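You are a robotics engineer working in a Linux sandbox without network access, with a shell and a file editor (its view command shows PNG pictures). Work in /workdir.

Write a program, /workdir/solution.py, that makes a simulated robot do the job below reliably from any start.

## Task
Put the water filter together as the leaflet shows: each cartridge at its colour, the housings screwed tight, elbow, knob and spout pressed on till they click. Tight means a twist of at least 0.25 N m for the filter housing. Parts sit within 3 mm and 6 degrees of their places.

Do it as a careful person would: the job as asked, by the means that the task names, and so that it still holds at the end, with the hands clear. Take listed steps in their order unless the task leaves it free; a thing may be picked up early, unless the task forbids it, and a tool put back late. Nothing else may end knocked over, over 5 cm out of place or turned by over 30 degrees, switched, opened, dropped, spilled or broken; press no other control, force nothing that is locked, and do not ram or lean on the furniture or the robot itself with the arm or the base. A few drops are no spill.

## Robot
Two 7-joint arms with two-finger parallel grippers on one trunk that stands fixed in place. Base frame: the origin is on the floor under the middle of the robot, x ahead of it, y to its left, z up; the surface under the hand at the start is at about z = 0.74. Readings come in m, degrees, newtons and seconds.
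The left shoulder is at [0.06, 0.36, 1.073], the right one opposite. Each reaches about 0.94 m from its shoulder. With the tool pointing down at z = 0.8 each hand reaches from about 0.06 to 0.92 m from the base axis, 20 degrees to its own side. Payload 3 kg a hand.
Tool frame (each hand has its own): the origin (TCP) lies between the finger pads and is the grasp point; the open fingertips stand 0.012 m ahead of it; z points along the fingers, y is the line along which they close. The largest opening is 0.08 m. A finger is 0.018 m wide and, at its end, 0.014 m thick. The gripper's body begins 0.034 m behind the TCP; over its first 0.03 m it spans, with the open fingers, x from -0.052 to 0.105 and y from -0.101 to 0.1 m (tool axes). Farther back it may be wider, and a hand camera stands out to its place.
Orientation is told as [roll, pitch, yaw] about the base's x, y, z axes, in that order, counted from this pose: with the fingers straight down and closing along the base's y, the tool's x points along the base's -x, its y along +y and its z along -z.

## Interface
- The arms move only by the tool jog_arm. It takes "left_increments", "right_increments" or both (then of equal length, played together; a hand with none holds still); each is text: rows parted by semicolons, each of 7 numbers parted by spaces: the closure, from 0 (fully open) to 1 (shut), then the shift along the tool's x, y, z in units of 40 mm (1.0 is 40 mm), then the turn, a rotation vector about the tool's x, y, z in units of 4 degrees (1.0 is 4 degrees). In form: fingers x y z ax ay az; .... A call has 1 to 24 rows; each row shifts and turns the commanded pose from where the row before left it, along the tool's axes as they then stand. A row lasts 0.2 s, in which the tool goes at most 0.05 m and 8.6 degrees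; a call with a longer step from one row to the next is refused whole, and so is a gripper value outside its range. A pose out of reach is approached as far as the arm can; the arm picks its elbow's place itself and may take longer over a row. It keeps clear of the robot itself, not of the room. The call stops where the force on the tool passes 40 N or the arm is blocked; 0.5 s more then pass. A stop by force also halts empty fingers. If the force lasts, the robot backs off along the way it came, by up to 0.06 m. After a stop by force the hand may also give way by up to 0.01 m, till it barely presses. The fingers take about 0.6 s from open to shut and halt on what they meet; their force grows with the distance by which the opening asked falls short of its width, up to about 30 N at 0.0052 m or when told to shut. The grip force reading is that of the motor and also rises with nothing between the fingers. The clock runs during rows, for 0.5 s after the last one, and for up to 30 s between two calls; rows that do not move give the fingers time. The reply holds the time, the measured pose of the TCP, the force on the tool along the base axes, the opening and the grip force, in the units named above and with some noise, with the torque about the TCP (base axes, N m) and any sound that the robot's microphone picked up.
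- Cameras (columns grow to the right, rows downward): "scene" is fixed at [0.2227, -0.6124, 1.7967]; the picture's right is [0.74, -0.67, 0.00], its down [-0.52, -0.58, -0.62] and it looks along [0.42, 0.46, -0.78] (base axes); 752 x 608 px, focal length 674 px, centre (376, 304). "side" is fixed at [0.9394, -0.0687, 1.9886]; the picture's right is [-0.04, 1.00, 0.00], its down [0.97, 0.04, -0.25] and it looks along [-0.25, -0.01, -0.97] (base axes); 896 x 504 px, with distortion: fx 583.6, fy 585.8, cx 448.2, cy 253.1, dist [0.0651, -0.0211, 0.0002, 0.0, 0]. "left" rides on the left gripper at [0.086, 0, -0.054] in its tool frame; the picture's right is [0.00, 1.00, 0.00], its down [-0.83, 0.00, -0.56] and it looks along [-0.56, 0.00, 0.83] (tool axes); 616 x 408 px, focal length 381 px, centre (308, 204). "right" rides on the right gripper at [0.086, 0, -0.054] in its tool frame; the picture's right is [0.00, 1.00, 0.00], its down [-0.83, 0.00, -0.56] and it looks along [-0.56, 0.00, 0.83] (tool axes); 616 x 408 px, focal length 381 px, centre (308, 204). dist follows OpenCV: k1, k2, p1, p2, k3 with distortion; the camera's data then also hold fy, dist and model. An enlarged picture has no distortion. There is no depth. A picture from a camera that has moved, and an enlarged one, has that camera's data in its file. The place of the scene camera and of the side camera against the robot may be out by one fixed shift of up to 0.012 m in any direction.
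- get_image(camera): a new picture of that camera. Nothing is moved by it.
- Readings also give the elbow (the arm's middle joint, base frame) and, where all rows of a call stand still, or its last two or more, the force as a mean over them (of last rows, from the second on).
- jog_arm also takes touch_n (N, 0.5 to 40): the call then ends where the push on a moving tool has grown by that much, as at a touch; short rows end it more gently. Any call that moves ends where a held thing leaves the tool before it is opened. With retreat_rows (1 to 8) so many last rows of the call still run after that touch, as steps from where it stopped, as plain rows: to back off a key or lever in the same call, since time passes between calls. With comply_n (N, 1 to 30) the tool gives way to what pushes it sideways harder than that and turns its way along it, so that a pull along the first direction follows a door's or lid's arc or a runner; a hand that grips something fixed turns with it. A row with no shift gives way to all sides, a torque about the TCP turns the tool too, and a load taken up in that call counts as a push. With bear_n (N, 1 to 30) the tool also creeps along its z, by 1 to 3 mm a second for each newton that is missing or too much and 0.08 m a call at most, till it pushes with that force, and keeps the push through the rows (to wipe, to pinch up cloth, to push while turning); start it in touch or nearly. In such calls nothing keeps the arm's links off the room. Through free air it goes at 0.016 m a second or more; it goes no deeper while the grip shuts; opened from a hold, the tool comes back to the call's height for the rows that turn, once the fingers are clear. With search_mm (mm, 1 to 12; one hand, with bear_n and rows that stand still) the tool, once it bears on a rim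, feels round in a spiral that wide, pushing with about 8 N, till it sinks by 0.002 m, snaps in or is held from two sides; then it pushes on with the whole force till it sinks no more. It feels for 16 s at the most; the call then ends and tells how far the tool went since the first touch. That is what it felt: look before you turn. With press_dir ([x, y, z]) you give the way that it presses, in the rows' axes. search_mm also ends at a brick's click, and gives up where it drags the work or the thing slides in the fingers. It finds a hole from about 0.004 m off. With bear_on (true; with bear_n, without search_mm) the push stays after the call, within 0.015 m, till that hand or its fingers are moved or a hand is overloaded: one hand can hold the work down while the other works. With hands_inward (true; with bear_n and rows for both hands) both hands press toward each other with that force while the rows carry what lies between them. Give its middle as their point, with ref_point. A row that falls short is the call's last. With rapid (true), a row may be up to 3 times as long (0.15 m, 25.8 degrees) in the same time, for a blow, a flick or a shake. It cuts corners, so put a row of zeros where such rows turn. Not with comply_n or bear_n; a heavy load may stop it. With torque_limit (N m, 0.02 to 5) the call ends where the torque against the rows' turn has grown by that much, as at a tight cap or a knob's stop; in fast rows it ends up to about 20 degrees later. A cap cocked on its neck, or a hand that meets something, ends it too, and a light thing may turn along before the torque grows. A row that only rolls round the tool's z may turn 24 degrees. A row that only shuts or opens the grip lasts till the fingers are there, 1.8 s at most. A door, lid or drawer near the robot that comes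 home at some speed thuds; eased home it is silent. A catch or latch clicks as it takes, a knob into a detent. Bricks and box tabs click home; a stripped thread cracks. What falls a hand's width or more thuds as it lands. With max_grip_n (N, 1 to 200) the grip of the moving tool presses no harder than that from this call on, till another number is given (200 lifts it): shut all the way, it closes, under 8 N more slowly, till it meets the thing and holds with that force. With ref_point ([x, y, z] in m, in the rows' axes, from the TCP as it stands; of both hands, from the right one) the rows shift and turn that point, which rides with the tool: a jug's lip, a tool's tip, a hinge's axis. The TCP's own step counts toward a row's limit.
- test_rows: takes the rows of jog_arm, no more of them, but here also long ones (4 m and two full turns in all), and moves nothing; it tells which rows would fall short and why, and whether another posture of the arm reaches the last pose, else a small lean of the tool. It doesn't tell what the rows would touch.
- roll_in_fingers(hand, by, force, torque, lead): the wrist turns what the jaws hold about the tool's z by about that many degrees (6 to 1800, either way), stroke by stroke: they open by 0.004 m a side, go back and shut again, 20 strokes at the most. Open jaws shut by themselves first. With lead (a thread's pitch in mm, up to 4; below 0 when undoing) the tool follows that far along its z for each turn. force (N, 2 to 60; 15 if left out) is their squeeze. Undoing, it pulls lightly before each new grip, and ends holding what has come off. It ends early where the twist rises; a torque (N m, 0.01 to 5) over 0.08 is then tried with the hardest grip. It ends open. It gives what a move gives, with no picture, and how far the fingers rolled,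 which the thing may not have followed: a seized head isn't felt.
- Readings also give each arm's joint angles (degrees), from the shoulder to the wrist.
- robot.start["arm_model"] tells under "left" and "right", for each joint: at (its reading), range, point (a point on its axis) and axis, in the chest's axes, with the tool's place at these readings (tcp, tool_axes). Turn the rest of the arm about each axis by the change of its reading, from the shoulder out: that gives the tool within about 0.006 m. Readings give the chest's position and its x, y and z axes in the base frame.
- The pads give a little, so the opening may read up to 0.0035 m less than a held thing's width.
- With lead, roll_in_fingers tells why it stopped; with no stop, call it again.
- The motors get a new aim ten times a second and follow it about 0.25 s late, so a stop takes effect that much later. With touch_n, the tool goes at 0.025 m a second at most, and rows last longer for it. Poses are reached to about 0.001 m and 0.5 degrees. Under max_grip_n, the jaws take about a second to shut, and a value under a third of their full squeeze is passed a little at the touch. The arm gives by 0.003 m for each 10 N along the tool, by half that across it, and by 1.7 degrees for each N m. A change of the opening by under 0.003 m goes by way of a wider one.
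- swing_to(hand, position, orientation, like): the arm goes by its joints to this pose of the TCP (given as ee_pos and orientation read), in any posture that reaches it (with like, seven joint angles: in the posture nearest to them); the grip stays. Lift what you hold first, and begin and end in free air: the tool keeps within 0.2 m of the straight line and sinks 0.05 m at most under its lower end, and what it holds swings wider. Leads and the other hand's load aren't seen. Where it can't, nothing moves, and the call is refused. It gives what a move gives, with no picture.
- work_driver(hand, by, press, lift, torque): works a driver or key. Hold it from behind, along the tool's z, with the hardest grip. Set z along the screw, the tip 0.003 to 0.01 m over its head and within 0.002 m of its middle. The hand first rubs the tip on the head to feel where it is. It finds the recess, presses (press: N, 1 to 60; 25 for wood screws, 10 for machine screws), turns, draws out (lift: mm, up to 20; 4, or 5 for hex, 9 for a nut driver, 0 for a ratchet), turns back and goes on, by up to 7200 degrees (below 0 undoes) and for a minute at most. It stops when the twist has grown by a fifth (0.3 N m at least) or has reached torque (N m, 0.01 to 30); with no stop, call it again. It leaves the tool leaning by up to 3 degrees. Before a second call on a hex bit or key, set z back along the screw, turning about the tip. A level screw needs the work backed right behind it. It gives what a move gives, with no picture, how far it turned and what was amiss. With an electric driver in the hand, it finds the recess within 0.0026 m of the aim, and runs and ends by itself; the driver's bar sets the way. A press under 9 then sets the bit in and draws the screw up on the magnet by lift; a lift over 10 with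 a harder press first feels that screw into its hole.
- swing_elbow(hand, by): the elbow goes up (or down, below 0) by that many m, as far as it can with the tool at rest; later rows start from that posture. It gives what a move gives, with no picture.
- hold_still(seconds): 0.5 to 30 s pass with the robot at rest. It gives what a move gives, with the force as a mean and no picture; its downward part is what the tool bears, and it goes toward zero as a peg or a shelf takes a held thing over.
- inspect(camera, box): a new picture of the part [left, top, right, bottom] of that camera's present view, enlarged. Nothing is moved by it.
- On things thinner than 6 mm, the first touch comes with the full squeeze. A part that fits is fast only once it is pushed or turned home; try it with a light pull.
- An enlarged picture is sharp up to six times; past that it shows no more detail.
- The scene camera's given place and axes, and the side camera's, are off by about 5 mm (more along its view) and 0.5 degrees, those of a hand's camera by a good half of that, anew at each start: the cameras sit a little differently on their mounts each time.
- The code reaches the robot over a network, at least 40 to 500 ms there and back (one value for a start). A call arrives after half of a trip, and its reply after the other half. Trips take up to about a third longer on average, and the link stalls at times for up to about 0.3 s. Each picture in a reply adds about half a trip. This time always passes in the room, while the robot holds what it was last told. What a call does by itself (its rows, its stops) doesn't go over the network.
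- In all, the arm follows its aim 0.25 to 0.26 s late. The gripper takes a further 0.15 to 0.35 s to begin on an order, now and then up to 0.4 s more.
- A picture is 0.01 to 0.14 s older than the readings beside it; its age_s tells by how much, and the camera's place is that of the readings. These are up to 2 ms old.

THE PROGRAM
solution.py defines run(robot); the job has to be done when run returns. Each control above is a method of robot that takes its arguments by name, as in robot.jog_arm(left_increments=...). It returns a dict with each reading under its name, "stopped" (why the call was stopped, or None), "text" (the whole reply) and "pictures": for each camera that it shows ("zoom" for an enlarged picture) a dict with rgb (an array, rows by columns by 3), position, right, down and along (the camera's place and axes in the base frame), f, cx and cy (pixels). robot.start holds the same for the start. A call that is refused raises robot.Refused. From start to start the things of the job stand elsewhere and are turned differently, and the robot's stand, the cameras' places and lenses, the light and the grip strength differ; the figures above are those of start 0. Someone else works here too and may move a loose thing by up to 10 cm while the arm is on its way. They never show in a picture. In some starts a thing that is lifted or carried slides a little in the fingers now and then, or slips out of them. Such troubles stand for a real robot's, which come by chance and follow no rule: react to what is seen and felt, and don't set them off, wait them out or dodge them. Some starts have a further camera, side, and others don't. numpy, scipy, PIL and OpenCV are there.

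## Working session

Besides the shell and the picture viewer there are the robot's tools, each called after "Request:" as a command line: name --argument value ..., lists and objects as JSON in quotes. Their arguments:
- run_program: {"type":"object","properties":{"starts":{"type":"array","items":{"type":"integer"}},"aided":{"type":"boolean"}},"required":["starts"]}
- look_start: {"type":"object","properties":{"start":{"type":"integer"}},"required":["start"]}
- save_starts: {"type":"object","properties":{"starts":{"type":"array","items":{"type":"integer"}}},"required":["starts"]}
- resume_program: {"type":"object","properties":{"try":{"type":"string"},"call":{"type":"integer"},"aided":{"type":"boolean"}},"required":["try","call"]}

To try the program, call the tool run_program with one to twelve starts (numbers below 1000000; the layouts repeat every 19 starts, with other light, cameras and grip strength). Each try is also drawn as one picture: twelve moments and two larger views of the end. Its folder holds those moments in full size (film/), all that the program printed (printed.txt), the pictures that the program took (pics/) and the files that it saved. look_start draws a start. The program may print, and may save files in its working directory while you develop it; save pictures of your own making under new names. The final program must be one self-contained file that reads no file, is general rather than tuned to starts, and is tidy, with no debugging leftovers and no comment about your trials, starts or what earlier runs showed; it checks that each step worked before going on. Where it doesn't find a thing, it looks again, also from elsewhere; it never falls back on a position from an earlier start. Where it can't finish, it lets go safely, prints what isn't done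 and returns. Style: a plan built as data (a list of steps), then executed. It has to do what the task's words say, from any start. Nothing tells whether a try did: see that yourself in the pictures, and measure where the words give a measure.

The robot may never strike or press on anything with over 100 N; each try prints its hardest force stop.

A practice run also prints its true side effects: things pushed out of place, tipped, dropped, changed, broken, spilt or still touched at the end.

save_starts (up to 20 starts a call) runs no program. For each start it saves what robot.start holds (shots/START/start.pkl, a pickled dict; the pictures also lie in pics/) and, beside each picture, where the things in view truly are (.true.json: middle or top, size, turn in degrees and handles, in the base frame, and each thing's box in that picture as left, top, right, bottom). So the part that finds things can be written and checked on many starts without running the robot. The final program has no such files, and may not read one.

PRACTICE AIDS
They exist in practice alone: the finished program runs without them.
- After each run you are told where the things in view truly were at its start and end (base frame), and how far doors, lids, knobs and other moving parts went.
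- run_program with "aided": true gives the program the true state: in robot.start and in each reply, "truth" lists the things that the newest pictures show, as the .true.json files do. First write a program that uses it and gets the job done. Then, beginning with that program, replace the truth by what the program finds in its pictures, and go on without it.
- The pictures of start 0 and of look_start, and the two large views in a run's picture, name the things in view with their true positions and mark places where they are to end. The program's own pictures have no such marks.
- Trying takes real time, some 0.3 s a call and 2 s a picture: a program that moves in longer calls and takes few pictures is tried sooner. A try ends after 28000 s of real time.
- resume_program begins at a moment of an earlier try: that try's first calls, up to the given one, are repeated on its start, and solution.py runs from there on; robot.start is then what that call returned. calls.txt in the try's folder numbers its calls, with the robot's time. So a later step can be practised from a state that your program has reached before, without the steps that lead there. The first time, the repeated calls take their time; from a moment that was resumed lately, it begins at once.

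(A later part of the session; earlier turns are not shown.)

```bash
cd /workdir; cat src/30_arm.py src/40_vision.py
```

```text
# -------------------------------------------------------------------------------------------- arms

FULL_OPENING = 0.08
CAMERA_MOUNT = frame([0.086, 0, -0.054], np.array([[0, 1, 0], [-0.8272, 0, -0.5619], [-0.5619, 0, 0.8272]]).T)


def balls(radius, xs, ys, zs):
    centres = grid(xs, ys, zs)
    return np.column_stack([centres, np.full(len(centres), radius)]) * MM


FINGER = np.vstack([balls(3, [-6, 0, 6], [3, 11], [9]), balls(5, [-4.5, 4.5], [5, 9.5], [2.5, -5]),
                    balls(8, [-3, 3], [14], [-14]), balls(8, [-3, 3], [18], [-24])])
PALM = np.vstack([balls(17, [-3, 3], np.linspace(-85, 85, 13), [-51]),
                  balls(30, [0], np.linspace(-78, 78, 7), [-82]),
                  balls(32, [0], [-80, -45, 45, 75], [-118]),
                  balls(8, [-46, -34], [-10, 0, 10], [-46]), balls(9, [-45], [-9, 9], [-58, -70, -80]),
                  balls(20, [93], [0], [-64]), balls(11, [72], [0], [-76]), balls(11, [55], [0], [-86]),
                  balls(12, [40], [0], [-94]), balls(52, [0], [0], [-140, -175]), balls(62, [0], [0], [-225])])


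def finger_balls(opening):
    one = FINGER + [0, opening / 2, 0, 0]
    return np.vstack([one, one * [1, -1, 1, 1]])


def pad_points(opening):
    return balls(0, np.linspace(-8, 8, 5), [opening / 2 / MM], np.linspace(-8, 10, 5))


def gaps(solids, poses, cloud):
    """The least gap between the solids and a cloud of balls, for each of the cloud's poses."""
    return (solids.distance(placed(poses, cloud[:, :3])) - cloud[:, 3]).min(-1)


def lean_and_roll(tool):
    """Splits the tool's attitude into a roll about the vertical (degrees) and a lean after it."""
    attitude = tool @ POINTING_DOWN
    roll = heading(attitude)
    return turn_vector(attitude @ turn(Z, -roll)), roll


class Linkage:
    """Forward and inverse kinematics of one arm."""

    def __init__(self, model, chest):
        self.known = np.radians(model["at"])
        self.limits = np.radians(model["range"])
        self.points, self.axes = np.array(model["point"]) + chest, unit(model["axis"])
        self.tool = frame(np.array(model["tcp"]) + chest, unit(model["tool_axes"]).T)
        self.shoulder = self.points[0]
        self.cross = np.array([np.cross(np.eye(3), axis) for axis in self.axes])
        self.limits += np.radians([[8, -8], [5, -5], [8, -8], [38, -8], [8, -8], [8, -8], [10, -10]])

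    def forward(self, joints):
        """The tool's pose and the joints' points and axes."""
        change = (joints - self.known)[..., None, None]
        turns = np.eye(3) + np.sin(change) * self.cross + (1 - np.cos(change)) * (self.cross @ self.cross)
        links = frame(self.points - (turns @ self.points[..., None])[..., 0], turns)
        pose, points, axes = frame(np.zeros(joints.shape[:-1] + (3,))), [], []
        for i in range(7):
            pose = pose @ links[..., i, :, :]
            points.append(placed(pose, self.points[i]))
            axes.append(rotated(pose, self.axes[i]))
        return pose @ self.tool, np.stack(points, -2), np.stack(axes, -2)

    def natural(self, tools):
        """A plain, elbow-up posture near each pose."""
        wrist = placed(tools, [0, 0, -0.2]) - self.shoulder
        bearing = np.degrees(np.arctan2(wrist[:, 1], wrist[:, 0]))
        joints = np.tile([0.0, 15, 0, 110, 0, 55, 0], (len(tools), 1))
        joints[:, 0] = bearing * self.axes[0, 2]
        last = (lean_and_roll(tools)[1] - bearing) * np.sign(self.axes[6] @ self.tool[:3, 2] * -1)
        middle = np.degrees(self.limits[6].mean())
        joints[:, 6] = middle + wrapped(last - middle)
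        return np.radians(joints)

    def solve(self, tools, joints=None, rounds=30):
        """Joint angles for each pose, and which poses they reach."""
        joints = self.natural(tools) if joints is None else joints.copy()
        for i in range(rounds + 1):
            pose, points, axes = self.forward(joints)
            error = np.hstack([origin(tools) - origin(pose), 0.3 * turn_vector(tools @ inverse(pose))])
            if i == rounds:
                return joints, norm(error) < 0.7 * MM
            jacobian = np.concatenate([np.cross(axes, origin(pose)[:, None] - points), 0.3 * axes], -1)
            jacobian *= np.where((joints <= self.limits[:, 0]) | (joints >= self.limits[:, 1]), 0.3, 1)[..., None]
            relax = -joints * [0, 0, 0.2, 0, 0, 0, 0] * (i < rounds - 12)
            error -= (relax[:, None] @ jacobian)[:, 0]
            normal = np.swapaxes(jacobian, 1, 2) @ jacobian + 3e-4 * np.eye(6)
            step = (jacobian @ np.linalg.solve(normal, error[..., None]))[..., 0] + relax
            step /= np.maximum(np.abs(step).max(1, keepdims=True) / 0.35, 1)
            joints = np.clip(joints + step, *self.limits.T)

    def forearm_gap(self, joints, solids):
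        points = self.forward(joints)[1]
        shares = np.array([0, 0.2, 0.4, 0.7])[:, None]
        centres = points[:, None, 5] * (1 - shares) + points[:, None, 3] * shares
        return (solids.distance(centres, 0.2) - [0.085, 0.09, 0.08, 0.07]).min(1)

    def strain(self, joints):
        """Grows for postures near a limit, a stretched elbow or a straight wrist."""
        degrees = np.degrees(joints)
        room = np.degrees(np.minimum(joints - self.limits[:, 0], self.limits[:, 1] - joints))
        return ((np.clip(1 - room / 18, 0, 1) ** 2).sum(1) + np.clip(1 - degrees[:, 5] / 25, 0, 1.5)
                + (degrees[:, 4] / 70) ** 2 + (degrees[:, 2] / 60) ** 2)


class Arm:
    """One arm: its readings, what it holds, and the calls that move it."""

    def __init__(self, robot, name, readings):
        self.robot, self.name, self.readings = robot, name, readings
        self.linkage = Linkage(robot.start["arm_model"][name], np.array(robot.start["chest position"]))
        self.side = np.sign(self.linkage.shoulder[1])
        self.home = frame(self.linkage.shoulder + [0.29, 0.04 * self.side, 0.05]) @ POINTING_DOWN
        self.closure = 0.0
        self.mount, self.lens, self.grey = CAMERA_MOUNT, np.eye(4), None
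        self.load, self.hold, self.heard = None, np.eye(4), ""

    def read(self, what):
        return np.array(self.readings[f"{self.name}_{what}"], float)

    @property
    def tool(self):
        axes = Rotation.from_euler("xyz", self.read("orientation"), degrees=True).as_matrix()
        return frame(self.read("ee_pos"), axes) @ POINTING_DOWN

    @property
    def opening(self):
        return float(self.read("grip_width"))

    @property
    def joints(self):
        return np.radians(self.read("joint angles"))

    def cloud(self):
        """Balls that fill the hand and its load, in the tool's frame."""
        hand = np.vstack([PALM, finger_balls(max(self.opening, (1 - self.closure) * FULL_OPENING))])
        if not self.load:
            return hand
        return np.vstack([hand, np.pad(placed(self.hold, self.load.shape.skin[:, :3]), [(0, 0), (0, 1)])])

    def rows(self, poses):
        """The jog rows, as text, that lead from where the tool is through the poses."""
        steps = inverse(np.array([self.tool, *poses[:-1]])) @ np.array(poses)
        numbers = np.column_stack([np.full(len(steps), self.closure),
                                   origin(steps) / 0.04, np.degrees(turn_vector(steps)) / 4])
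        return {f"{self.name}_increments": "; ".join(" ".join(f"{v:.5f}" for v in row) for row in numbers)}

    def play(self, poses, rest=0, **options):
        """Goes through the poses, one a row, and rests for some rows.  Returns why it stopped short, if it did."""
        poses = list(poses) + [poses[-1]] * rest
        for first in range(0, len(poses), 24):
            batch = poses[first:first + 24]
            reply = self.robot.jog_arm(**self.rows(batch), **options)
            self.readings.update(reply)
            self.heard += reply.get("heard") or ""
            shift, swivel = apart(self.tool, batch[-1])
            if reply["stopped"] or shift > 0.012 or swivel > 6:
                return reply["stopped"] or "fell short"
        return None

    def line(self, poses, stride=0.047, twist=8.2):
        """The way from where the tool is through the poses, cut into rows."""
        way = [self.tool]
        for pose in np.reshape(poses, (-1, 4, 4)):
            shift, swivel = apart(way[-1], pose)
            count = int(np.ceil(max(shift / stride, swivel / twist, 1)))
            way += list(blend(way[-1], pose, np.arange(1, count + 1) / count))
        return way[1:]

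    def go(self, poses, stride=0.047, rest=0, **options):
        return self.play(self.line(poses, stride), rest, **options)

    def shift(self, by, stride=0.012, rest=0, **options):
        return self.go(moved(self.tool, by), stride, rest, **options)

    def steer(self, goal, way, point=np.zeros(3), **options):
        """Goes along the way to the goal in short steps, each of which mends part of a riding point's offset."""
        count = int(np.ceil(max(abs(dot(placed(goal, point) - placed(self.tool, point), way)) / 0.0056, 1)))
        for left in range(count, 0, -1):
            now = placed(self.tool, point)
            error = placed(goal, point) - now
            ahead = dot(error, way) * way
            gain = np.interp(norm(error - ahead), [0.5 * MM, 2 * MM], [0.5, 0.85])
            level = about(now, spin(gain * turn_vector(goal @ inverse(self.tool)))) @ self.tool
            stopped = self.go(moved(level, ahead / left + gain * (error - ahead)), **options)
            if stopped:
                return stopped
        return None

    def grip(self, opening, **options):
        self.closure = float(np.clip(1 - opening / FULL_OPENING, 0, 1))
        return self.play([self.tool], **options)

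    def wait(self, seconds=0.5):
        self.readings.update(self.robot.hold_still(seconds=seconds))

    def swing(self, goal, joints, splits=2):
        """Goes to the goal by the joints; in halves, if the robot finds the way too wide."""
        orientation = Rotation.from_matrix((goal @ POINTING_DOWN)[:3, :3]).as_euler("xyz", degrees=True)
        try:
            self.readings.update(self.robot.swing_to(hand=self.name, position=origin(goal).tolist(),
                                                     orientation=orientation.tolist(), like=np.degrees(joints).tolist()))
        except self.robot.Refused:
            if not splits:
                raise
            halfway = (self.joints + joints) / 2
            return (self.swing(self.linkage.forward(halfway)[0], halfway, splits - 1)
                    or self.swing(goal, joints, splits - 1))
        return self.readings["stopped"]


# ------------------------------------------------------------------------------------------ vision

def ramp(value, low, high):
    return np.clip((value - low) / (high - low), 0, 1)


def likeness(colour, tone):
    """How well tones (log colour over the table's grey) match a colour, from 0 to 1."""
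    red, green, blue = np.moveaxis(tone, -1, 0)
    neutral = ramp(np.abs(red - blue), 0.45, 0.2)
    return {"red": lambda: ramp(red - green, 0.45, 0.75),
            "blue": lambda: ramp(blue - red, 0.25, 0.6),
            "wood": lambda: ramp(red - blue, 0.3, 0.55),
            "brass": lambda: ramp(green - blue, 0.65, 1.0),
            "black": lambda: neutral * ramp(green, -0.3, -0.65),
            "white": lambda: neutral * ramp(green, -0.25, 0.15),
            "shiny": lambda: ramp(green, -0.8, -0.4) * (0.5 + 0.5 * neutral)}[colour]()


def camera_pose(picture):
    axes = Rotation.from_matrix(np.array([picture[key] for key in ("right", "down", "along")]).T)
    return frame(picture["position"], axes.as_matrix())


class View:
    """One picture from a hand's camera, with the fingers that stand in it.

    Colours are judged against the table's grey, which an enlarged picture takes from the last whole one.
    """

    def __init__(self, picture, arm, enlarged=False):
        self.arm, self.mount = arm, camera_pose(picture)
        self.tool, self.opening = self.mount @ inverse(arm.mount), arm.opening
        self.focus, self.centre = picture["f"], np.array([picture["cx"], picture["cy"]]) - 0.5
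        self.rgb = cv2.GaussianBlur(np.asarray(picture["rgb"], np.float32), (0, 0), 0.7)
        self.size = np.array(self.rgb.shape[1::-1])
        if not enlarged:
            pixels = self.rgb[::6, ::6].reshape(-1, 3) + 10
            arm.grey = np.median(pixels[np.argsort(np.ptp(pixels, axis=1) / pixels.sum(1))[:len(pixels) // 2]], 0)
        self.grey = arm.grey
        self.free = np.ones(self.rgb.shape[:2], np.uint8)
        cloud = finger_balls(arm.opening)
        cloud = np.vstack([cloud, cloud[cloud[:, 2] < -0.02] + [0, 0, -0.01, 0.003]])
        centres, local = self.project(placed(self.tool, cloud[:, :3]))
        for centre, radius in zip(centres, (cloud[:, 3] + 1.5 * MM) * self.focus * norm(local) / local[:, 2] ** 2):
            cv2.circle(self.free, tuple(np.int32(centre).tolist()), int(radius), 0, -1)

    @property
    def camera(self):
        return self.mount @ self.arm.lens

    def project(self, points):
        local = placed(inverse(self.camera), points)
        return local[..., :2] / np.maximum(local[..., 2:], 0.01) * self.focus + self.centre, local

    def shows(self, points, *screens):
        pixels, local = self.project(points)
        shown = (local[:, 2] > 0.03) & (pixels > 4).all(1) & (pixels < self.size - 5).all(1)
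        between_fingers = np.abs(dot(points[shown] - origin(self.tool), self.tool[:3, 1])) < self.opening / 2 + 2 * MM
        shown[shown] = between_fingers | (self.free[tuple(np.int32(pixels[shown]).T[::-1])] > 0)
        for solids in screens:
            if shown.any():
                shown[shown] = ~solids.hide(points[shown], origin(self.camera))
        return shown

    def sample(self, pixels):
        maps = np.float32(pixels).reshape(len(pixels), -1, 2)
        return cv2.remap(self.rgb, maps, None, cv2.INTER_LINEAR, borderMode=cv2.BORDER_REPLICATE).reshape(
            pixels.shape[:-1] + (3,))

    def tone(self, rgb):
        return np.log((rgb + 10) / self.grey)

    def edges_near(self, pixels, normals, reach):
        """For each pixel, the offset along its normal to the likeliest edge, and that edge's clarity."""
        stride = max(1.0, np.median(reach) / 5)
        steps = stride * np.arange(-int(2 * reach.max() / stride) - 3, int(2 * reach.max() / stride) + 4)
        sideways = normals[:, ::-1] * [1.5, -1.5] * stride
        line = pixels[:, None] + steps[:, None] * normals[:, None]
        left, middle, right = (self.sample(line + k * sideways[:, None]) for k in (-1, 0, 1))
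        profile = (left + middle + right) / 3
        slope = norm(profile[:, 2:] - profile[:, :-2])
        strength = np.maximum(slope - 0.67 * norm(left - right)[:, 1:-1], 0) / (profile[:, 1:-1].mean(-1) + 40)
        clarity = strength ** 2 / (strength ** 2 + 0.06 ** 2)
        peaks = (slope[:, 1:-1] >= slope[:, :-2]) & (slope[:, 1:-1] > slope[:, 2:])
        merit = peaks * (clarity * strength ** 0.25)[:, 1:-1] * np.exp(-0.5 * (steps[2:-2] / reach[:, None]) ** 2)
        rows, best = np.arange(len(pixels)), merit.argmax(1) + 1
        before, at, after = (slope[rows, best + k] for k in (-1, 0, 1))
        fraction = np.clip(0.5 * (before - after) / np.minimum(before - 2 * at + after, -1e-6), -1, 1)
        return steps[best + 1] + stride * fraction, clarity[rows, best] * (merit.max(1) > 0)

    def match(self, shape, pose, reach, screens):
        """Pairs the shape's visible outline with the picture's edges."""
        points, tangents = shape.outline(pose, origin(self.camera))
        shown = self.shows(points, shape.opaque.at(pose), screens)
        if shown.sum() < 4:
            return None
        pixels, local = self.project(points[shown])
        along = (self.project(points[shown] + 1e-4 * tangents[shown])[0] - pixels) / 1e-4
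        normals, grain = unit(along)[:, ::-1] * [1, -1], local[:, 2] / self.focus
        offsets, clarity = self.edges_near(pixels, normals, np.maximum(reach / grain, 0.8))
        pull = np.column_stack([normals, -dot(normals, local[:, :2]) / local[:, 2]])
        return Match(shown, points[shown], local, pull, offsets * grain, clarity, grain, norm(along) * grain)


@dataclass
class Match:
    shown: np.ndarray
    points: np.ndarray
    local: np.ndarray
    pull: np.ndarray
    offsets: np.ndarray
    clarity: np.ndarray
    grain: np.ndarray
    lengths: np.ndarray

    @property
    def agreement(self):
        return self.clarity * np.exp(-0.5 * (self.offsets / np.hypot(0.5 * MM, 0.7 * self.grain)) ** 2)


def fit(shape, pose, views, reaches, slack, screens, axes=np.eye(4), calibrate=()):
    """Moves the shape till its outline lies on the edges of the views.

    The reaches (mm) say how far edges are sought in each round.  The slack (mm, degrees; one value or
    one for each of the axes) says how far the pose may be out.  Arms in calibrate get their lens fitted too.
    """
    stiffness = block_diag(*[axes[:3, :3] / (np.ones(3) * value) ** 2 @ axes[:3, :3].T
                             for value in (np.multiply(slack[0], MM), np.radians(slack[1]))],
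                           *[np.eye(3) / (4 * MM) ** 2, np.eye(3) / np.radians(0.6) ** 2] * len(calibrate))
    start = pose
    for reach in np.array(reaches) * MM:
        pivot, rows, offsets, weights, spreads = placed(pose, shape.middle), [], [], [], []
        for view in views:
            match = view.match(shape, pose, reach, screens)
            if match:
                pull = rotated(view.camera, match.pull)
                lens = -np.hstack([match.pull, np.cross(match.local, match.pull)])
                rows.append(np.hstack([pull, np.cross(match.points - pivot, pull)]
                                      + [lens * (arm is view.arm) for arm in calibrate]))
                offsets.append(match.offsets)
                weights.append(match.clarity)
                spreads.append(np.hypot(0.35 * reach, 0.4 * match.grain))
        if not rows:
            break
        rows, offsets, weights, spreads = map(np.concatenate, (rows, offsets, weights, spreads))
        drift = np.concatenate([pivot - placed(start, shape.middle), turn_vector(pose @ inverse(start))]
                               + [np.r_[origin(arm.lens), turn_vector(arm.lens)] for arm in calibrate])
        step = np.zeros(len(drift))
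        for width in 3, 2, 1.5, 1.5:
            trust = 0.2 * weights / spreads ** 2 / (1 + ((offsets - rows @ step) / (width * spreads)) ** 2) ** 2
            step = np.linalg.solve((rows.T * trust) @ rows + stiffness, rows.T @ (trust * offsets) - stiffness @ drift)
        pose = moved(about(pivot, spin(step[3:6])) @ pose, step[:3])
        for arm, change in zip(calibrate, step[6:].reshape(-1, 6)):
            arm.lens = arm.lens @ frame(change[:3]) @ spin(change[3:])
    return pose


def support(shape, pose, views, screens, whole=True):
    """The share of the shape's outline that the views bear out; if whole, what is hidden counts against it."""
    found, sought, exposed = np.zeros((3, len(shape.edges)))
    for view in views:
        exposed += view.shows(shape.outline(pose, origin(view.camera))[0], shape.opaque.at(pose))
        match = view.match(shape, pose, 0.8 * MM, screens)
        if match:
            found[match.shown] += match.agreement
            sought[match.shown] += 1
    if not whole:
        return found.sum() / (sought.sum() + 3)
    covered = np.minimum(sought, 2).sum() / (np.minimum(exposed, 2).sum() + 1)
    return found.sum() / (sought.sum() + 0.1 * len(shape.edges)) * min(1.2 * covered, 1)


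def colouring(shape, pose, views, screens):
    """How far the shape's visible spots have their colours; each colour counts alike."""
    points, colours = placed(pose, shape.spots), np.array(shape.colours)
    shown = np.array([view.shows(points, screens) for view in views])
    tones = np.array([view.tone(view.sample(view.project(points)[0])) for view in views])
    return np.mean([likeness(colour, tones[shown & (colours == colour)]).sum()
                    / (0.5 + (shown & (colours == colour)).sum()) for colour in set(shape.colours)])


def merit(shape, pose, views, screens, whole=True):
    return support(shape, pose, views, screens, whole) * np.sqrt(colouring(shape, pose, views, screens))


def evidence(shape, pose, views, screens):
    """To choose between nearby poses: the length of outline that is borne out, less a part of what is not."""
    matches = filter(None, (view.match(shape, pose, 0.8 * MM, screens) for view in views))
    length = sum((match.agreement - 0.25) @ np.minimum(match.lengths, 1) for match in matches)
    return max(length, 2) * (0.2 + colouring(shape, pose, views, screens)) ** 2


WIDE, NEAR, FINE = (7, 5, 3, 2, 1.5, 1, 1), (3, 2, 1.4, 1, 0.7, 0.5), (1.2, 0.8, 0.5, 0.4)


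def ranked(shape, guesses, views, screens, slack=(8, 12), reaches=WIDE):
    """The guesses, fitted, as (merit, pose), the best first."""
    found = []
    for guess in guesses:
        useful = [view for view in views if view.shows(placed(guess, shape.edges[::4, :3])).any()]
        if useful:
            pose = fit(shape, guess, useful, reaches, slack, screens)
            found.append((merit(shape, pose, useful, screens), pose))
    return sorted(found, key=lambda pair: -pair[0])


def likeliest(shape, guesses, views, screens, slack):
    """The best of nearby guesses, fitted, and its merit by what can be seen of it.  Upright is likelier than aslant."""
    poses = [fit(shape, guess, views, WIDE[1:] + FINE, slack, screens) for guess in guesses]
    pose = max(poses, key=lambda pose: evidence(shape, pose, views, screens) * np.interp(tilt(pose), [3, 7], [1, 0.75]))
    return merit(shape, pose, views, screens, whole=False), pose


class Chart:
    """The views laid over each other on level planes, to scan the table for a shape."""

    CELL, LAYER, MARGIN = 4 * MM, 6 * MM, 52
    CORNER, CELLS = np.array([0.28, -0.76]), np.array([184, 390])

    def __init__(self, views):
        self.views, self.layers = views, {}

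    def layer(self, level, colour=None):
        """At one height: the likeness to a colour, or else the edges as vectors of doubled angle."""
        if (level, colour) not in self.layers:
            fine = self.CORNER + (grid(*map(np.arange, 2 * self.CELLS)) - 0.5) * self.CELL / 2
            total, weights = 0, 0.15
            for view in self.views:
                plane = frame([*fine[0], TABLE + level * self.LAYER])
                local = (inverse(view.camera) @ plane)[:3, [1, 0, 3]] * [self.CELL / 2, self.CELL / 2, 1]
                warp = np.vstack([local[:2] * view.focus + view.centre[:, None] * local[2], local[2]])
                rgb, free = (cv2.warpPerspective(image, warp, tuple(2 * self.CELLS[::-1]), flags=cv2.WARP_INVERSE_MAP | 1)
                             for image in (view.rgb, view.free))
                eye = np.float32(origin(view.camera) - origin(plane))
                xs, ys = (np.arange(n, dtype=np.float32) * np.float32(self.CELL) for n in self.CELLS)
                steepness = eye[2] ** 2 / (eye[2] ** 2 + (xs[:, None] - eye[0]) ** 2 + (ys - eye[1]) ** 2)
                weight = cv2.erode(free, np.ones((5, 5)))[::2, ::2] * steepness ** 2
                if colour:
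                    value = likeness(colour, view.tone(self.halved(rgb)))[None]
                else:
                    dx, dy = (cv2.Sobel(rgb, -1, *order, scale=0.25) for order in ((0, 1), (1, 0)))
                    xx, yy, xy, light = (cv2.transform(image, np.ones((1, 3))) for image in (dx * dx, dy * dy, dx * dy, rgb))
                    scale = xx + yy + (0.1 * (light / 3 + 40)) ** 2
                    value = np.array([self.halved(cv2.GaussianBlur(part / scale, (0, 0), 0.9)) for part in (xx - yy, 2 * xy)])
                total, weights = total + weight * value, weights + weight
            self.layers[level, colour] = np.pad(np.float32(total / weights), [(0, 0)] + [(self.MARGIN,) * 2] * 2)
        return self.layers[level, colour]

    @staticmethod
    def halved(image):
        return cv2.resize(image, None, fx=0.5, fy=0.5, interpolation=cv2.INTER_AREA)

    def under(self, point, colour=None):
        i, j = np.int32(np.round(point[:2] / self.CELL)) + self.MARGIN
        return self.layer(round((point[2] - TABLE) / self.LAYER), colour)[:, i:i + self.CELLS[0], j:j + self.CELLS[1]]

    def rating(self, shape, rest):
        """For every cell, how well the shape matches when it rests there."""
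        zenith = 50 * Z
        points, tangents = shape.outline(rest, zenith)
        chosen = np.flatnonzero((np.abs(tangents[:, 2]) < 0.55) & ~shape.opaque.at(rest).hide(points, zenith))
        chosen = chosen[np.unique(np.linspace(0, len(chosen) - 1, 60).astype(int))]
        edges = np.zeros(self.CELLS, np.float32)
        for point, (x, y) in zip(points[chosen], unit(tangents[chosen, :2])):
            for part, factor in zip(self.under(point), (y * y - x * x, -2 * x * y)):
                cv2.scaleAdd(part, factor / len(chosen), edges, edges)
        colours = [self.under(point, colour)[0] for point, colour in zip(placed(rest, shape.spots), shape.colours)]
        return edges * (0.15 + np.mean(colours, 0))

    def candidates(self, shape, taken, count):
        """For each way of resting, the likeliest poses that keep out of the solids that are taken."""
        cells = np.pad(self.CORNER + grid(*map(np.arange, self.CELLS)) * self.CELL, [(0, 0), (0, 1)])
        for rests in shape.rests:
            found, marks = [], []
            vacant = taken.distance(cells + placed(rests[0], shape.middle) + 3 * MM * Z, 0.01).reshape(self.CELLS) > 0
            for rest in rests:
                rating = self.rating(shape, rest) * vacant
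                peaks = np.flatnonzero((rating == cv2.dilate(rating, np.ones((7, 7)))) & (rating > 0))
                found += [(rating.flat[k], moved(rest, cells[k])) for k in peaks[np.argsort(-rating.flat[peaks])[:count]]]
            for _, pose in sorted(found, key=lambda pair: -pair[0]):
                mark = placed(pose, shape.spots)
                if len(marks) < count and all(norm(mark - other).max() > 0.015 for other in marks) \
                        and taken.distance(mark).min() > -6 * MM:
                    marks.append(mark)
                    yield pose
```

```bash
cd /workdir; cat src/50_plan.py src/60_scene.py
```

```text
# ---------------------------------------------------------------------------------------- the plan

@dataclass(frozen=True)
class Step:
    """One part onto its seat.

    Heights (mm over the table) are those of the part's underside: where it meets the seat's rim, under which
    it counts as on the seat, down to which the hand brings it, and where it ends.
    """
    name: str
    shape: Shape
    spot: tuple
    rim: float
    seated: float
    let_go: float
    home: float
    finish: str
    facing: float = None


BASE, LEAFLET = base_shape(), leaflet_shape()
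CARTRIDGE_BOARD = board_shape(*[(x, -55, 21, 25) for x in (-95, 0, 95)])
HOUSING_BOARD = board_shape((-112, 54, 21, 11), (107, 76, 30, 6))
RING, HOUSING, STRAINER = ring_shape(), housing_shape(), strainer_shape()
ELBOW, KNOB, SPOUT = elbow_shape(), knob_shape(), spout_shape()
CARTRIDGES = {colour: cartridge_shape(colour) for colour in NECKS}

PLAN = [
    *[Step(f"sealing ring over the {colour} neck", RING, spot, rim=53, seated=37, let_go=41, home=34, finish="lay")
      for colour, spot in NECKS.items()],
    *[Step(f"{colour} cartridge at its colour", CARTRIDGES[colour], spot, rim=53, seated=38, let_go=34, home=34,
           finish="lay") for colour, spot in NECKS.items()],
    *[Step(f"housing screwed tight over the {colour} cartridge", HOUSING, spot, rim=53, seated=51, let_go=48, home=39,
           finish="screw") for colour, spot in NECKS.items()],
    Step("strainer in the inlet", STRAINER, PORT, rim=49, seated=44, let_go=38, home=34, finish="lay"),
    Step("elbow clicked onto the inlet", ELBOW, PORT, rim=49, seated=44, let_go=34, home=34, finish="click", facing=90),
    Step("knob clicked onto its stem", KNOB, STEM, rim=54, seated=48, let_go=37.5, home=37.5, finish="click"),
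    Step("spout clicked onto its post", SPOUT, POST, rim=56, seated=48, let_go=34, home=34, finish="click", facing=-90),
]


# --------------------------------------------------------------------------------------- the scene

CONVINCING = 0.29


@dataclass(eq=False)
class Thing:
    shape: Shape
    pose: np.ndarray = None
    step: Step = None
    last_seen: np.ndarray = None
    fast: bool = False

    @property
    def middle(self):
        return placed(self.pose, self.shape.middle)


class Scene:
    """What is known of the table.  A thing's pose is None while it is missing; a part at home has its step."""

    def __init__(self):
        self.base, self.leaflet = Thing(BASE), Thing(LEAFLET)
        self.boards = {1: Thing(CARTRIDGE_BOARD), -1: Thing(HOUSING_BOARD)}
        order = [HOUSING, *CARTRIDGES.values(), RING, KNOB, ELBOW, STRAINER, SPOUT]
        self.parts = [Thing(shape) for shape in sorted((step.shape for step in PLAN), key=order.index)]
        self.room = Solids(boxes=[block((0, 2000), (-2000, 2000), (0, TABLE / MM))])
        self.beyond, self.table = Solids(), TABLE

    def solids(self, *without):
        things = [self.base, self.leaflet, *self.boards.values(), *self.parts]
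        return sum((thing.shape.solids.at(thing.pose) for thing in things
                    if thing.pose is not None and thing not in without), self.room)

    def loose(self, shape=None):
        return [part for part in self.parts if not part.step and part.pose is not None and shape in (None, part.shape)]

    def missing(self, shape=None):
        return [part for part in self.parts if part.pose is None and shape in (None, part.shape)]

    def seat(self, step, height, facing=0):
        return self.base.pose @ frame(np.array([*step.spot, height]) * MM) @ turn(Z, facing)

    def misfit(self, part, step):
        """How far the part's middle is from the axis of the step's seat (mm), its lean, and its underside's height."""
        offset = inverse(self.seat(step, 0)) @ part.pose
        return norm(placed(offset, part.shape.middle * Z)[:2]) / MM, tilt(offset), offset[2, 3] / MM

    def facing(self, part):
        return heading(inverse(self.base.pose) @ part.pose)

    def leeway(self, step, facings):
        """How far the step's part keeps from the housings when it sits on its seat, for each facing."""
        housings = [HOUSING.solids.at(self.seat(other, other.home)) for other in PLAN if other.shape is HOUSING]
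        return gaps(sum(housings, Solids()), self.seat(step, step.home, facings), step.shape.skin)

    def perched(self, part, step):
        """Whether the part is upright on the step's seat, past its rim."""
        shift, lean, height = self.misfit(part, step)
        return part.shape is step.shape and shift < 4.5 and lean < 6 and height < step.seated

    def on_seat(self, part, step):
        """Whether the part is on the step's seat and faces the right way."""
        return self.perched(part, step) and (step.facing is None or abs(wrapped(self.facing(part) - step.facing)) < 4)

    def seated(self, step):
        """The part that is on the step's seat, if any."""
        for part in self.loose(step.shape):
            if self.on_seat(part, step) and (part.fast or step.finish != "click"):
                part.step = step
        return next((part for part in self.parts if part.step is step), None)

    def ways_to_sit(self, step, part=None):
        """Poses in which a part may come to rest on the step's seat: home, high or hooked."""
        if part:
            facings = [self.facing(part)]
        else:
            facings = [0] if step.facing is None else all_round(30)
        level = [self.seat(step, height, facing) for height in {step.home, step.let_go} for facing in facings]
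        hooked = [self.seat(step, step.rim - drop, facing) @ turn(Y, lean)
                  for drop, lean in ((0, 3), (6, 22), (13, 12)) for facing in all_round(45)]
        return level + hooked * (step.shape is RING)

    def lose(self, part):
        part.last_seen, part.pose, part.step = part.middle, None, None

    def shift_base(self, pose):
        """Sets the base down flat on the table at the pose, and with it the parts that it bears."""
        pose = frame([*pose[:2, 3], self.table]) @ turn(Z, heading(pose))
        for part in self.parts:
            if part.step:
                part.pose = pose @ inverse(self.base.pose) @ part.pose
        self.base.pose = pose

    def settled(self, shape, pose):
        """The pose, set exactly upright on the surface under it if it nearly is."""
        floors = self.table + np.array([0, BOARD, PEDESTAL] + [DECK] * (shape not in (HOUSING, KNOB))) * MM
        floor = floors[np.abs(floors - pose[2, 3]).argmin()]
        if tilt(pose) > 6 or abs(floor - pose[2, 3]) > 3 * MM:
            return pose
        return frame([*pose[:2, 3], floor]) @ turn(Z, heading(pose))

    def steadied(self, part, pose, views):
        """The pose, refitted as standing on the surface under it if it nearly does."""
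        upright = self.settled(part.shape, pose)
        if upright is pose:
            return pose
        return fit(part.shape, upright, views, NEAR[1:] + FINE, ((2, 2, 0.1), (0.1, 0.1, 5)), self.solids(part))

    def find_base(self, views):
        found = ranked(BASE, Chart(views).candidates(BASE, Solids(), 4), views, Solids(), ((10, 10, 2), (0.5, 0.5, 5)))
        if not found or found[0][0] < CONVINCING:
            return False
        self.shift_base(found[0][1])
        return True

    def find_furniture(self, views):
        """The leaflet behind the base, the walls by it, the laden side table, and the board on either side."""
        guesses = self.base.pose @ frame(grid([0.17, 0.18], np.arange(-0.06, 0.061, 0.012), [0]))
        self.leaflet.pose = ranked(LEAFLET, guesses, views, self.solids(self.leaflet), ((10, 10, 1), (0.3, 0.3, 2)))[0][1]
        self.room += Solids(boxes=[block((195, 400), (-900, 900), (0, 900), self.leaflet.pose),
                                   block((-700, 400), (640, 900), (0, 900), self.base.pose),
                                   block((-400, 400), (-1200, -660), (0, 120), self.base.pose)])
        self.beyond = Solids(boxes=[block((-900, 900), (-1400, -630), (-50, 300), self.base.pose)])
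        chart = Chart(views)
        for side, board in self.boards.items():
            other_side = Solids(boxes=[block((-900, 900), (0, -2000 * side), (-50, 300), self.base.pose)])
            guesses = chart.candidates(board.shape, other_side + self.beyond, 3)
            found = ranked(board.shape, guesses, views, self.solids(board), ((8, 8, 1), (0.2, 0.2, 4)))
            board.pose = found[0][1] if found and found[0][0] > CONVINCING else None

    def best_twin(self, part, pose, views):
        twins = [pose @ twin for twin in part.shape.twins if tilt(pose @ twin) < 135]
        return ranked(part.shape, twins, views, self.solids(part), (3, 10), NEAR)[:1]

    def find_parts(self, views):
        """Searches the views for every missing part."""
        chart = Chart(views)
        for shape in dict.fromkeys(part.shape for part in self.missing()):
            missing = self.missing(shape)
            guesses = chart.candidates(shape, self.solids() + self.beyond, len(missing) + 3)
            for score, pose in ranked(shape, guesses, views, self.solids()):
                if missing and score > CONVINCING - 0.05 and self.plausible(shape, pose):
                    for score, pose in self.best_twin(missing[0], pose, views):
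                        if score > CONVINCING:
                            missing.pop(0).pose = self.settled(shape, pose)

    def find_on_seats(self, views):
        """Searches the seats for every missing part."""
        for step in PLAN:
            missing = self.missing(step.shape)
            if missing:
                score, pose = likeliest(step.shape, self.ways_to_sit(step), views, self.solids(), (2.5, 3))
                if score > 1.3 * CONVINCING and self.plausible(step.shape, pose):
                    missing[0].pose = self.settled(step.shape, pose)

    def plausible(self, shape, pose):
        """Whether the shape rests on something there, and in nothing."""
        distances = self.solids().distance(placed(pose, shape.skin[:, :3]))
        alone = all(norm(placed(pose, shape.middle) - part.middle) > 0.015 for part in self.loose())
        return alone and distances.min() < 6 * MM and np.mean(distances < -3.5 * MM) < 0.08

    def review(self, views):
        """Forgets the place of every loose part that the views should show there and do not; tells if there was one."""
        loose = self.loose()
        for part in loose:
            screens = self.solids(part)
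            showing = [view for view in views if view.shows(placed(part.pose, part.shape.skin[:, :3]), screens).mean() > 0.7
                       and norm(origin(view.camera) - part.middle) < 0.65]
            if showing:
                score, pose = ranked(part.shape, [part.pose], showing, screens, (2, 3), NEAR)[0]
                if score < 0.55 * CONVINCING:
                    self.lose(part)
        return loose != self.loose()

    def take_stock(self, views):
        self.review(views)
        if views:
            self.find_parts(views)
            self.find_on_seats(views)
```

```bash
cd /workdir; cat src/70_planner.py
```

```text
# ---------------------------------------------------------------------------------------- planning

SPARE_OPENING = 0.012
STAND_OFF = 0.045
REGRASP_COST = 3.5


def backed(tool, distance):
    return tool @ frame([0, 0, -distance])


def crowding(gap, least, ample):
    """A cost that starts where a gap is less than ample and is infinite where it is less than least."""
    return np.where(gap < least, np.inf, np.clip((ample - gap) / (ample - least), 0, 1) ** 2)


@cache
def grasp_table(shape):
    """All grasps of a shape by pinch and lean (rows) and azimuth (columns), their widths and own costs."""
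    grasps, costs = [], []
    for pinch in shape.pinches:
        tools = pinch.grasps()
        fingers, spread = finger_balls(pinch.width * MM), finger_balls(pinch.width * MM + SPARE_OPENING)
        allowed = np.isin(LEANS, pinch.leans)[:, None] & np.isin(AZIMUTHS, pinch.azimuths)
        cost = np.where(allowed, pinch.cost + 0.6 * (LEANS[:, None] / 60) ** 2, np.inf)
        cost = cost + np.where(gaps(shape.solids, tools, fingers) < -2 * MM, np.inf, 0)
        for distance in 0, 0.015, 0.03, STAND_OFF:
            cost += 0.25 * crowding(gaps(shape.solids, backed(tools, distance), spread), 2 * MM, 5 * MM)
            cost += 0.25 * crowding(gaps(shape.solids, backed(tools, distance), PALM), 3 * MM, 8 * MM)
        grasps.append(tools)
        costs.append(cost)
    widths = np.repeat([pinch.width * MM for pinch in shape.pinches], len(LEANS))
    return np.concatenate(grasps), widths, np.concatenate(costs)


def blindness(grasps):
    """From 0 to 1: how far the hand's camera fails to see the upright part's foot, or sees it only end on."""
    camera = grasps @ CAMERA_MOUNT
    foot = origin(inverse(camera))
    outside = ramp(np.abs(foot[..., 1]) / np.maximum(foot[..., 2], MM), 0.4, 0.55)
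    return np.maximum(outside, ramp(angle(origin(camera), Z), 22, 10))


def aiming_cost(grasps):
    """High where the camera would look away from the seat, or where the foot hangs unseen or far from the fingers."""
    looking_up, lever = ramp(angle((grasps @ CAMERA_MOUNT)[..., :3, 2], -Z), 66, 76), grasps[..., 2, 3]
    return 9 * np.maximum(looking_up, blindness(grasps) * np.interp(lever, [0.025, 0.06], [0.25, 1.3])) + 20 * (lever > 0.12)


@dataclass(eq=False)
class Site:
    """A place where a part may be put: what it costs to reach it there, and from there on, for each turn of it."""
    pose: np.ndarray
    onward: np.ndarray
    step: Step = None
    final: bool = False
    access: np.ndarray = None

    def options(self):
        return np.array([np.roll(self.access, -index, -1) for index in range(len(AZIMUTHS))])


@dataclass
class Leg:
    """One pick and place or, with a sweep (degrees), one swivel on the seat."""
    cost: float
    arm: Arm
    start: np.ndarray
    grasp: np.ndarray
    width: float
    site: Site
    facing: float
    sweep: float = None


class Planner:
    """Chooses hands, grasps and stopping places, so that hand and forearm keep clear of the scene."""

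    def __init__(self, scene, arms):
        self.scene, self.arms = scene, arms
        self.failed = []

    def room_cost(self, tools, widths, obstacles):
        """How cramped the hand is at the poses, on its way in and on its way up."""
        costs = np.zeros(len(tools))
        for way, opened in ((np.eye(4), False), (frame([0, 0, -0.02]), False), (frame([0, 0, -STAND_OFF]), True)):
            for rise in (MM, 0.03, 0.07) if way[2, 3] != -0.02 else (MM,):
                for width in np.unique(widths):
                    left = np.flatnonzero(np.isfinite(costs) & (widths == width))
                    poses = moved(tools[left] @ way, rise * Z)
                    fingers = finger_balls(FULL_OPENING if opened else width + SPARE_OPENING)
                    costs[left] = np.maximum(costs[left], crowding(gaps(obstacles, poses, fingers), 0.5 * MM, 7 * MM)
                                             + 2 * crowding(gaps(obstacles, poses, PALM), 4 * MM, 20 * MM))
        return costs

    def arm_cost(self, arm, tools, obstacles):
        joints, reached = arm.linkage.solve(tools)
        cost = 0.5 * arm.linkage.strain(joints) + crowding(arm.linkage.forearm_gap(joints, obstacles), 0, 0.04)
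        cost += 1.5 * np.clip(-arm.side * tools[:, 1, 3] - 0.05, 0, None)
        for other, tool in self.failed:
            if other is arm:
                alike = (np.degrees(norm(turn_vector(tools @ inverse(tool)))) < 18) & (norm(origin(tools - tool)) < 0.02)
                cost += 1.5 * alike
        return np.where(reached, cost, np.inf), joints

    def access(self, shape, pose, obstacles, wanted=True):
        """For each arm and grasp, the cost of having the hand on a part at the pose."""
        grasps, widths, own = grasp_table(shape)
        costs = np.full((len(self.arms),) + own.shape, np.inf)
        rows, columns = np.nonzero(np.isfinite(own).any(1, keepdims=True) & np.ones(own.shape, bool) & wanted)
        tools = pose @ grasps[rows, columns]
        room = np.where(tools[:, 2, 2] < 0.1, 0, np.inf)
        room[room == 0] = self.room_cost(tools[room == 0], widths[rows][room == 0], obstacles)
        for cost, arm in zip(costs, self.arms):
            fits = np.isfinite(room) & (norm(placed(tools, [0, 0, -0.3]) - arm.linkage.shoulder) < 0.9)
            if fits.any():
                cost[rows[fits], columns[fits]] = room[fits] + self.arm_cost(arm, tools[fits], obstacles)[0]
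        return costs

    def free_spots(self, part, around):
        """Two spots on the bare table, roomy and near the given point."""
        spots = grid(np.arange(0.42, self.scene.base.pose[0, 3] - 0.11, 0.02), np.arange(-0.5, 0.51, 0.02), [0.0])
        spots[:, 2] = self.scene.table
        things = self.scene.solids(part)
        things = Solids(things.rods, things.boxes[1:])
        room = things.distance(spots[:, None] + np.array([0.005, 0.04, 0.09])[:, None] * Z, 0.14).min(1)
        rating = np.where(room > 0.05, room - 0.25 * norm(spots[:, :2] - around), -np.inf)
        for _ in range(2):
            if np.isfinite(rating.max()):
                best = spots[rating.argmax()]
                rating[norm(spots - best) < 0.12] = -np.inf
                yield best

    @staticmethod
    def on_spot(shape, attitude, spot):
        under = np.append(placed(attitude, shape.middle)[:2], placed(attitude, shape.skin[:, :3])[:, 2].min())
        return moved(attitude, spot - under)

    def table_sites(self, part, around):
        """Sites on free spots: upright if the part can stand, and lying as it lies but facing other ways."""
        for number, spot in enumerate(self.free_spots(part, around)):
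            if part.shape.stands:
                yield Site(frame(spot), np.zeros(len(AZIMUTHS)))
            if tilt(part.pose) > 45 and number == 0:
                axis = part.pose[:3, 2]
                level = spin(np.radians(90 - tilt(part.pose)) * unit(np.cross(Z, axis))) @ frame(axes=part.pose[:3, :3])
                for bearing in 135, 180, 225:
                    pose = turn(Z, bearing - np.degrees(np.arctan2(axis[1], axis[0]))) @ level
                    yield Site(self.on_spot(part.shape, pose, spot), np.where(AZIMUTHS == 0, 1.0, np.inf))

    def goal_site(self, step):
        facing = np.zeros(len(AZIMUTHS)) if step.facing is None else np.where(AZIMUTHS == step.facing % 360, 0, np.inf)
        return Site(self.scene.seat(step, step.let_go), facing, step, final=True)

    def first_leg(self, part, goals, stops=(), without=()):
        """The first leg of the cheapest way to bring the part to one of the goals, by way of stops if need be."""
        shape, obstacles = part.shape, self.scene.solids(part, *without)
        grasps, widths, own = grasp_table(shape)
        starts = [part.pose]
        if shape in CARTRIDGES.values() and tilt(part.pose) > 30:
            starts.append(part.pose @ shape.upside_down)
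        picks = own + np.array([self.access(shape, start, obstacles, np.isfinite(own))
                                + 30 * np.maximum(norm((origin(start @ grasps) - part.middle)[..., :2]) - 0.015, 0)
                                for start in starts])
        if not np.isfinite(picks).any():
            return None
        sites, leg, stops = list(goals), None, iter(stops)
        for regrasps in range(4):
            for site in sites:
                if site.access is None:
                    site.access = self.access(shape, site.pose, obstacles)
                    site.access += aiming_cost(grasps) if site.step else 0.3 * blindness(grasps)
            ahead = np.array([site.options() for site in sites])
            if regrasps == 0:
                values = np.array([site.onward for site in sites])
            else:
                entry = np.array([site.onward for site in sites])
                stopping = entry + REGRASP_COST + (ahead + own + held).min((2, 3, 4))
                values = np.where(np.array([site.final for site in sites])[:, None], entry, stopping)
            totals = (ahead + values[..., None, None, None]).reshape((-1,) + ahead.shape[2:])
            held = totals.min(0)
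            start, arm, row, column = np.unravel_index((picks + held).argmin(), picks.shape)
            cost = (picks + held).min()
            if np.isfinite(cost):
                site, facing = divmod(totals[:, arm, row, column].argmin(), len(AZIMUTHS))
                leg = Leg(cost, self.arms[arm], starts[start], grasps[row, column], widths[row], sites[site], AZIMUTHS[facing])
                if cost < picks.min() + (regrasps + 1) * REGRASP_COST + 1:
                    break
            sites += list(stops)
        return leg

    def handiest(self, arm, poses, short=3 * MM):
        """Of these poses for the arm's load, the one to which the hand can best bring it as it now holds it."""
        tools, obstacles = moved(poses, short * Z) @ inverse(arm.hold), self.scene.solids(arm.load)
        costs = self.room_cost(tools, np.full(len(tools), arm.opening), obstacles) + self.arm_cost(arm, tools, obstacles)[0]
        if not np.isfinite(costs).any():
            raise Trouble(f"the {arm.load.shape.name} sits awkwardly in the fingers")
        return poses[(costs + apart(tools, arm.tool)[1] / 60).argmin()]

    def resting_place(self, arm):
        """A pose on a free spot of the table in which the arm can leave its load."""
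        shape, spots = arm.load.shape, list(self.free_spots(arm.load, [0.5, 0.2 * arm.side]))
        attitudes = [frame(axes=rests[0, :3, :3]) for rests in shape.rests if tilt(rests[0]) > 85]
        poses = [self.on_spot(shape, turned, spot) for spot in spots for attitude in [np.eye(4)] * shape.stands + attitudes
                 for turned in turn(Z, all_round(20)) @ attitude]
        if not poses:
            raise Trouble("the table has no free spot")
        return self.handiest(arm, np.array(poses), short=8 * MM)

    def ring_costs(self, arm, tools, widths, obstacles):
        """For poses that follow each other (first axis): each one's cost, and whether the joints flow on to the next."""
        flat, shape = tools.reshape(-1, 4, 4), tools.shape[:-2]
        costs, joints = self.arm_cost(arm, flat, obstacles)
        costs += self.room_cost(flat, np.broadcast_to(widths, shape).ravel(), obstacles)
        joints = joints.reshape(shape + (7,))
        return costs.reshape(shape), np.abs(np.roll(joints, -1, 0) - joints).max(-1) < np.radians(28)

    def swivel_leg(self, part, step):
        """The leg that turns a perched part on its seat, the short way or the long, till it faces as it should."""
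        scene, legs = self.scene, []
        grasps, widths, own = grasp_table(part.shape)
        rows, columns = np.nonzero(np.isfinite(own) & (angle(grasps[..., :3, 2], -Z) < 35))
        now = scene.facing(part)
        short = 0 if step.facing is None else wrapped(step.facing - now)
        for sweep in [short] if abs(short) < 60 else [short, short - 360 * np.sign(short)]:
            facings = now + np.linspace(0, sweep, int(abs(sweep) / 18) + 2)
            poses = scene.seat(step, step.home + 3, facings)
            if scene.leeway(step, facings[1:]).min() > 2 * MM:
                for arm in self.arms:
                    costs, flows = self.ring_costs(arm, poses[:, None] @ grasps[rows, columns], widths[rows], scene.solids(part))
                    costs = np.where(flows[:-1].all(0), costs.max(0) + own[rows, columns] + abs(sweep) / 360, np.inf)
                    row, column = rows[costs.argmin()], columns[costs.argmin()]
                    legs.append(Leg(costs.min(), arm, poses[0], grasps[row, column], widths[row], self.goal_site(step),
                                    now + sweep, sweep))
        return min((leg for leg in legs if leg.cost < 6), key=lambda leg: leg.cost, default=None)

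    def toward_seat(self, part, step, without=()):
        """A part that has to face a certain way may first be perched on its seat facing another.

        From there it is swivelled, if the hand has room for that, or else picked up anew.
        """
        scene = self.scene
        goals, stops = [self.goal_site(step)], self.table_sites(part, [0.52, 0.4 * part.pose[1, 3]])
        if step.finish == "click" and scene.perched(part, step):
            leg = self.swivel_leg(part, step)
            if leg:
                return leg
        elif step.facing is not None:
            perch = replace(step, let_go=step.home + 7, finish="lay")
            pose, barred = scene.seat(perch, perch.let_go), np.where(scene.leeway(step, AZIMUTHS) > 0.012, 0, np.inf)
            if part.shape.edges[:, 2].max() > HOUSING.edges[:, 2].max():
                goals.append(Site(pose, barred + REGRASP_COST, perch, final=True))
            else:
                stops = [Site(pose, barred + 1, perch), *stops]
        return self.first_leg(part, goals, stops, without)

    def out_of_the_way(self, part):
        sites = list(self.table_sites(part, [0.44, 0.6 * part.pose[1, 3]]))
        for site in sites:
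            site.final, site.onward = True, site.onward * REGRASP_COST
        return self.first_leg(part, sites) if sites else None

    def next_move(self, step):
        """The part to move next for the step, and its leg: the step's own part, or one that is in the way."""
        scene = self.scene
        seat = origin(scene.seat(step, step.home))
        own_parts = sorted(scene.loose(step.shape), key=lambda part: norm(part.middle - seat))
        for part in self.must_go_first(step):
            leg = self.out_of_the_way(part)
            if leg:
                return part, leg
        legs = []
        for part in own_parts:
            legs += [(part, leg) for leg in [self.toward_seat(part, step)] if leg]
            if legs and legs[-1][1].cost < 2:
                break
        if legs:
            return min(legs, key=lambda pair: pair[1].cost)
        for part in own_parts:
            near = [other for other in scene.loose() if other is not part and
                    min(norm(other.middle - part.middle), norm(other.middle - seat)) < 0.17]
            for other in sorted(near, key=lambda other: norm(other.middle - part.middle)):
                if self.toward_seat(part, step, without=[other]):
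                    leg = self.out_of_the_way(other)
                    if leg:
                        return other, leg
        return None

    def longest_stroke(self, part):
        """The arm, and its grasps on a seated housing's cap in clockwise order, for the longest turn in one go."""
        grasps, widths, own = grasp_table(part.shape)
        pose, obstacles, strokes = frame(origin(part.pose), self.scene.base.pose[:3, :3]), self.scene.solids(part), []
        for row in np.flatnonzero(np.abs(LEANS) <= 30):
            tools = pose @ grasps[row, ::-1]
            for arm in self.arms:
                costs, flows = self.ring_costs(arm, tools, widths[row], obstacles)
                linked = flows & (np.maximum(costs, np.roll(costs, -1)) < 2.5)
                for first in np.flatnonzero(linked & ~np.roll(linked, 1)):
                    run = (first + np.arange(np.roll(linked, -first).argmin() + 1)) % len(tools)
                    strokes.append((len(run) * (1 - abs(LEANS[row]) / 60) - costs[run].mean(), arm, grasps[row, ::-1][run]))
        if not strokes:
            raise Trouble("no hand can turn it")
        return max(strokes, key=lambda stroke: stroke[0])[1:]

    def must_go_first(self, step):
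        """Loose parts that lie on the step's seat, or that could hardly be picked up once the step is done."""
        seated = step.shape.solids.at(self.scene.seat(step, step.home))
        column = Solids([rod((*step.spot, step.home), (*step.spot, 200), 32)]).at(self.scene.base.pose)
        for part in self.scene.loose():
            if part.shape is step.shape:
                continue
            gap = gaps(column, part.pose, part.shape.skin)
            if gap < 0.004:
                yield part
            elif gap < 0.1 and step.shape is not RING:
                own = grasp_table(part.shape)[2]
                now, later = ((self.access(part.shape, part.pose, obstacles, np.isfinite(own)) + own).min()
                              for obstacles in (self.scene.solids(part), self.scene.solids(part) + seated))
                if later > now + 2:
                    yield part
```

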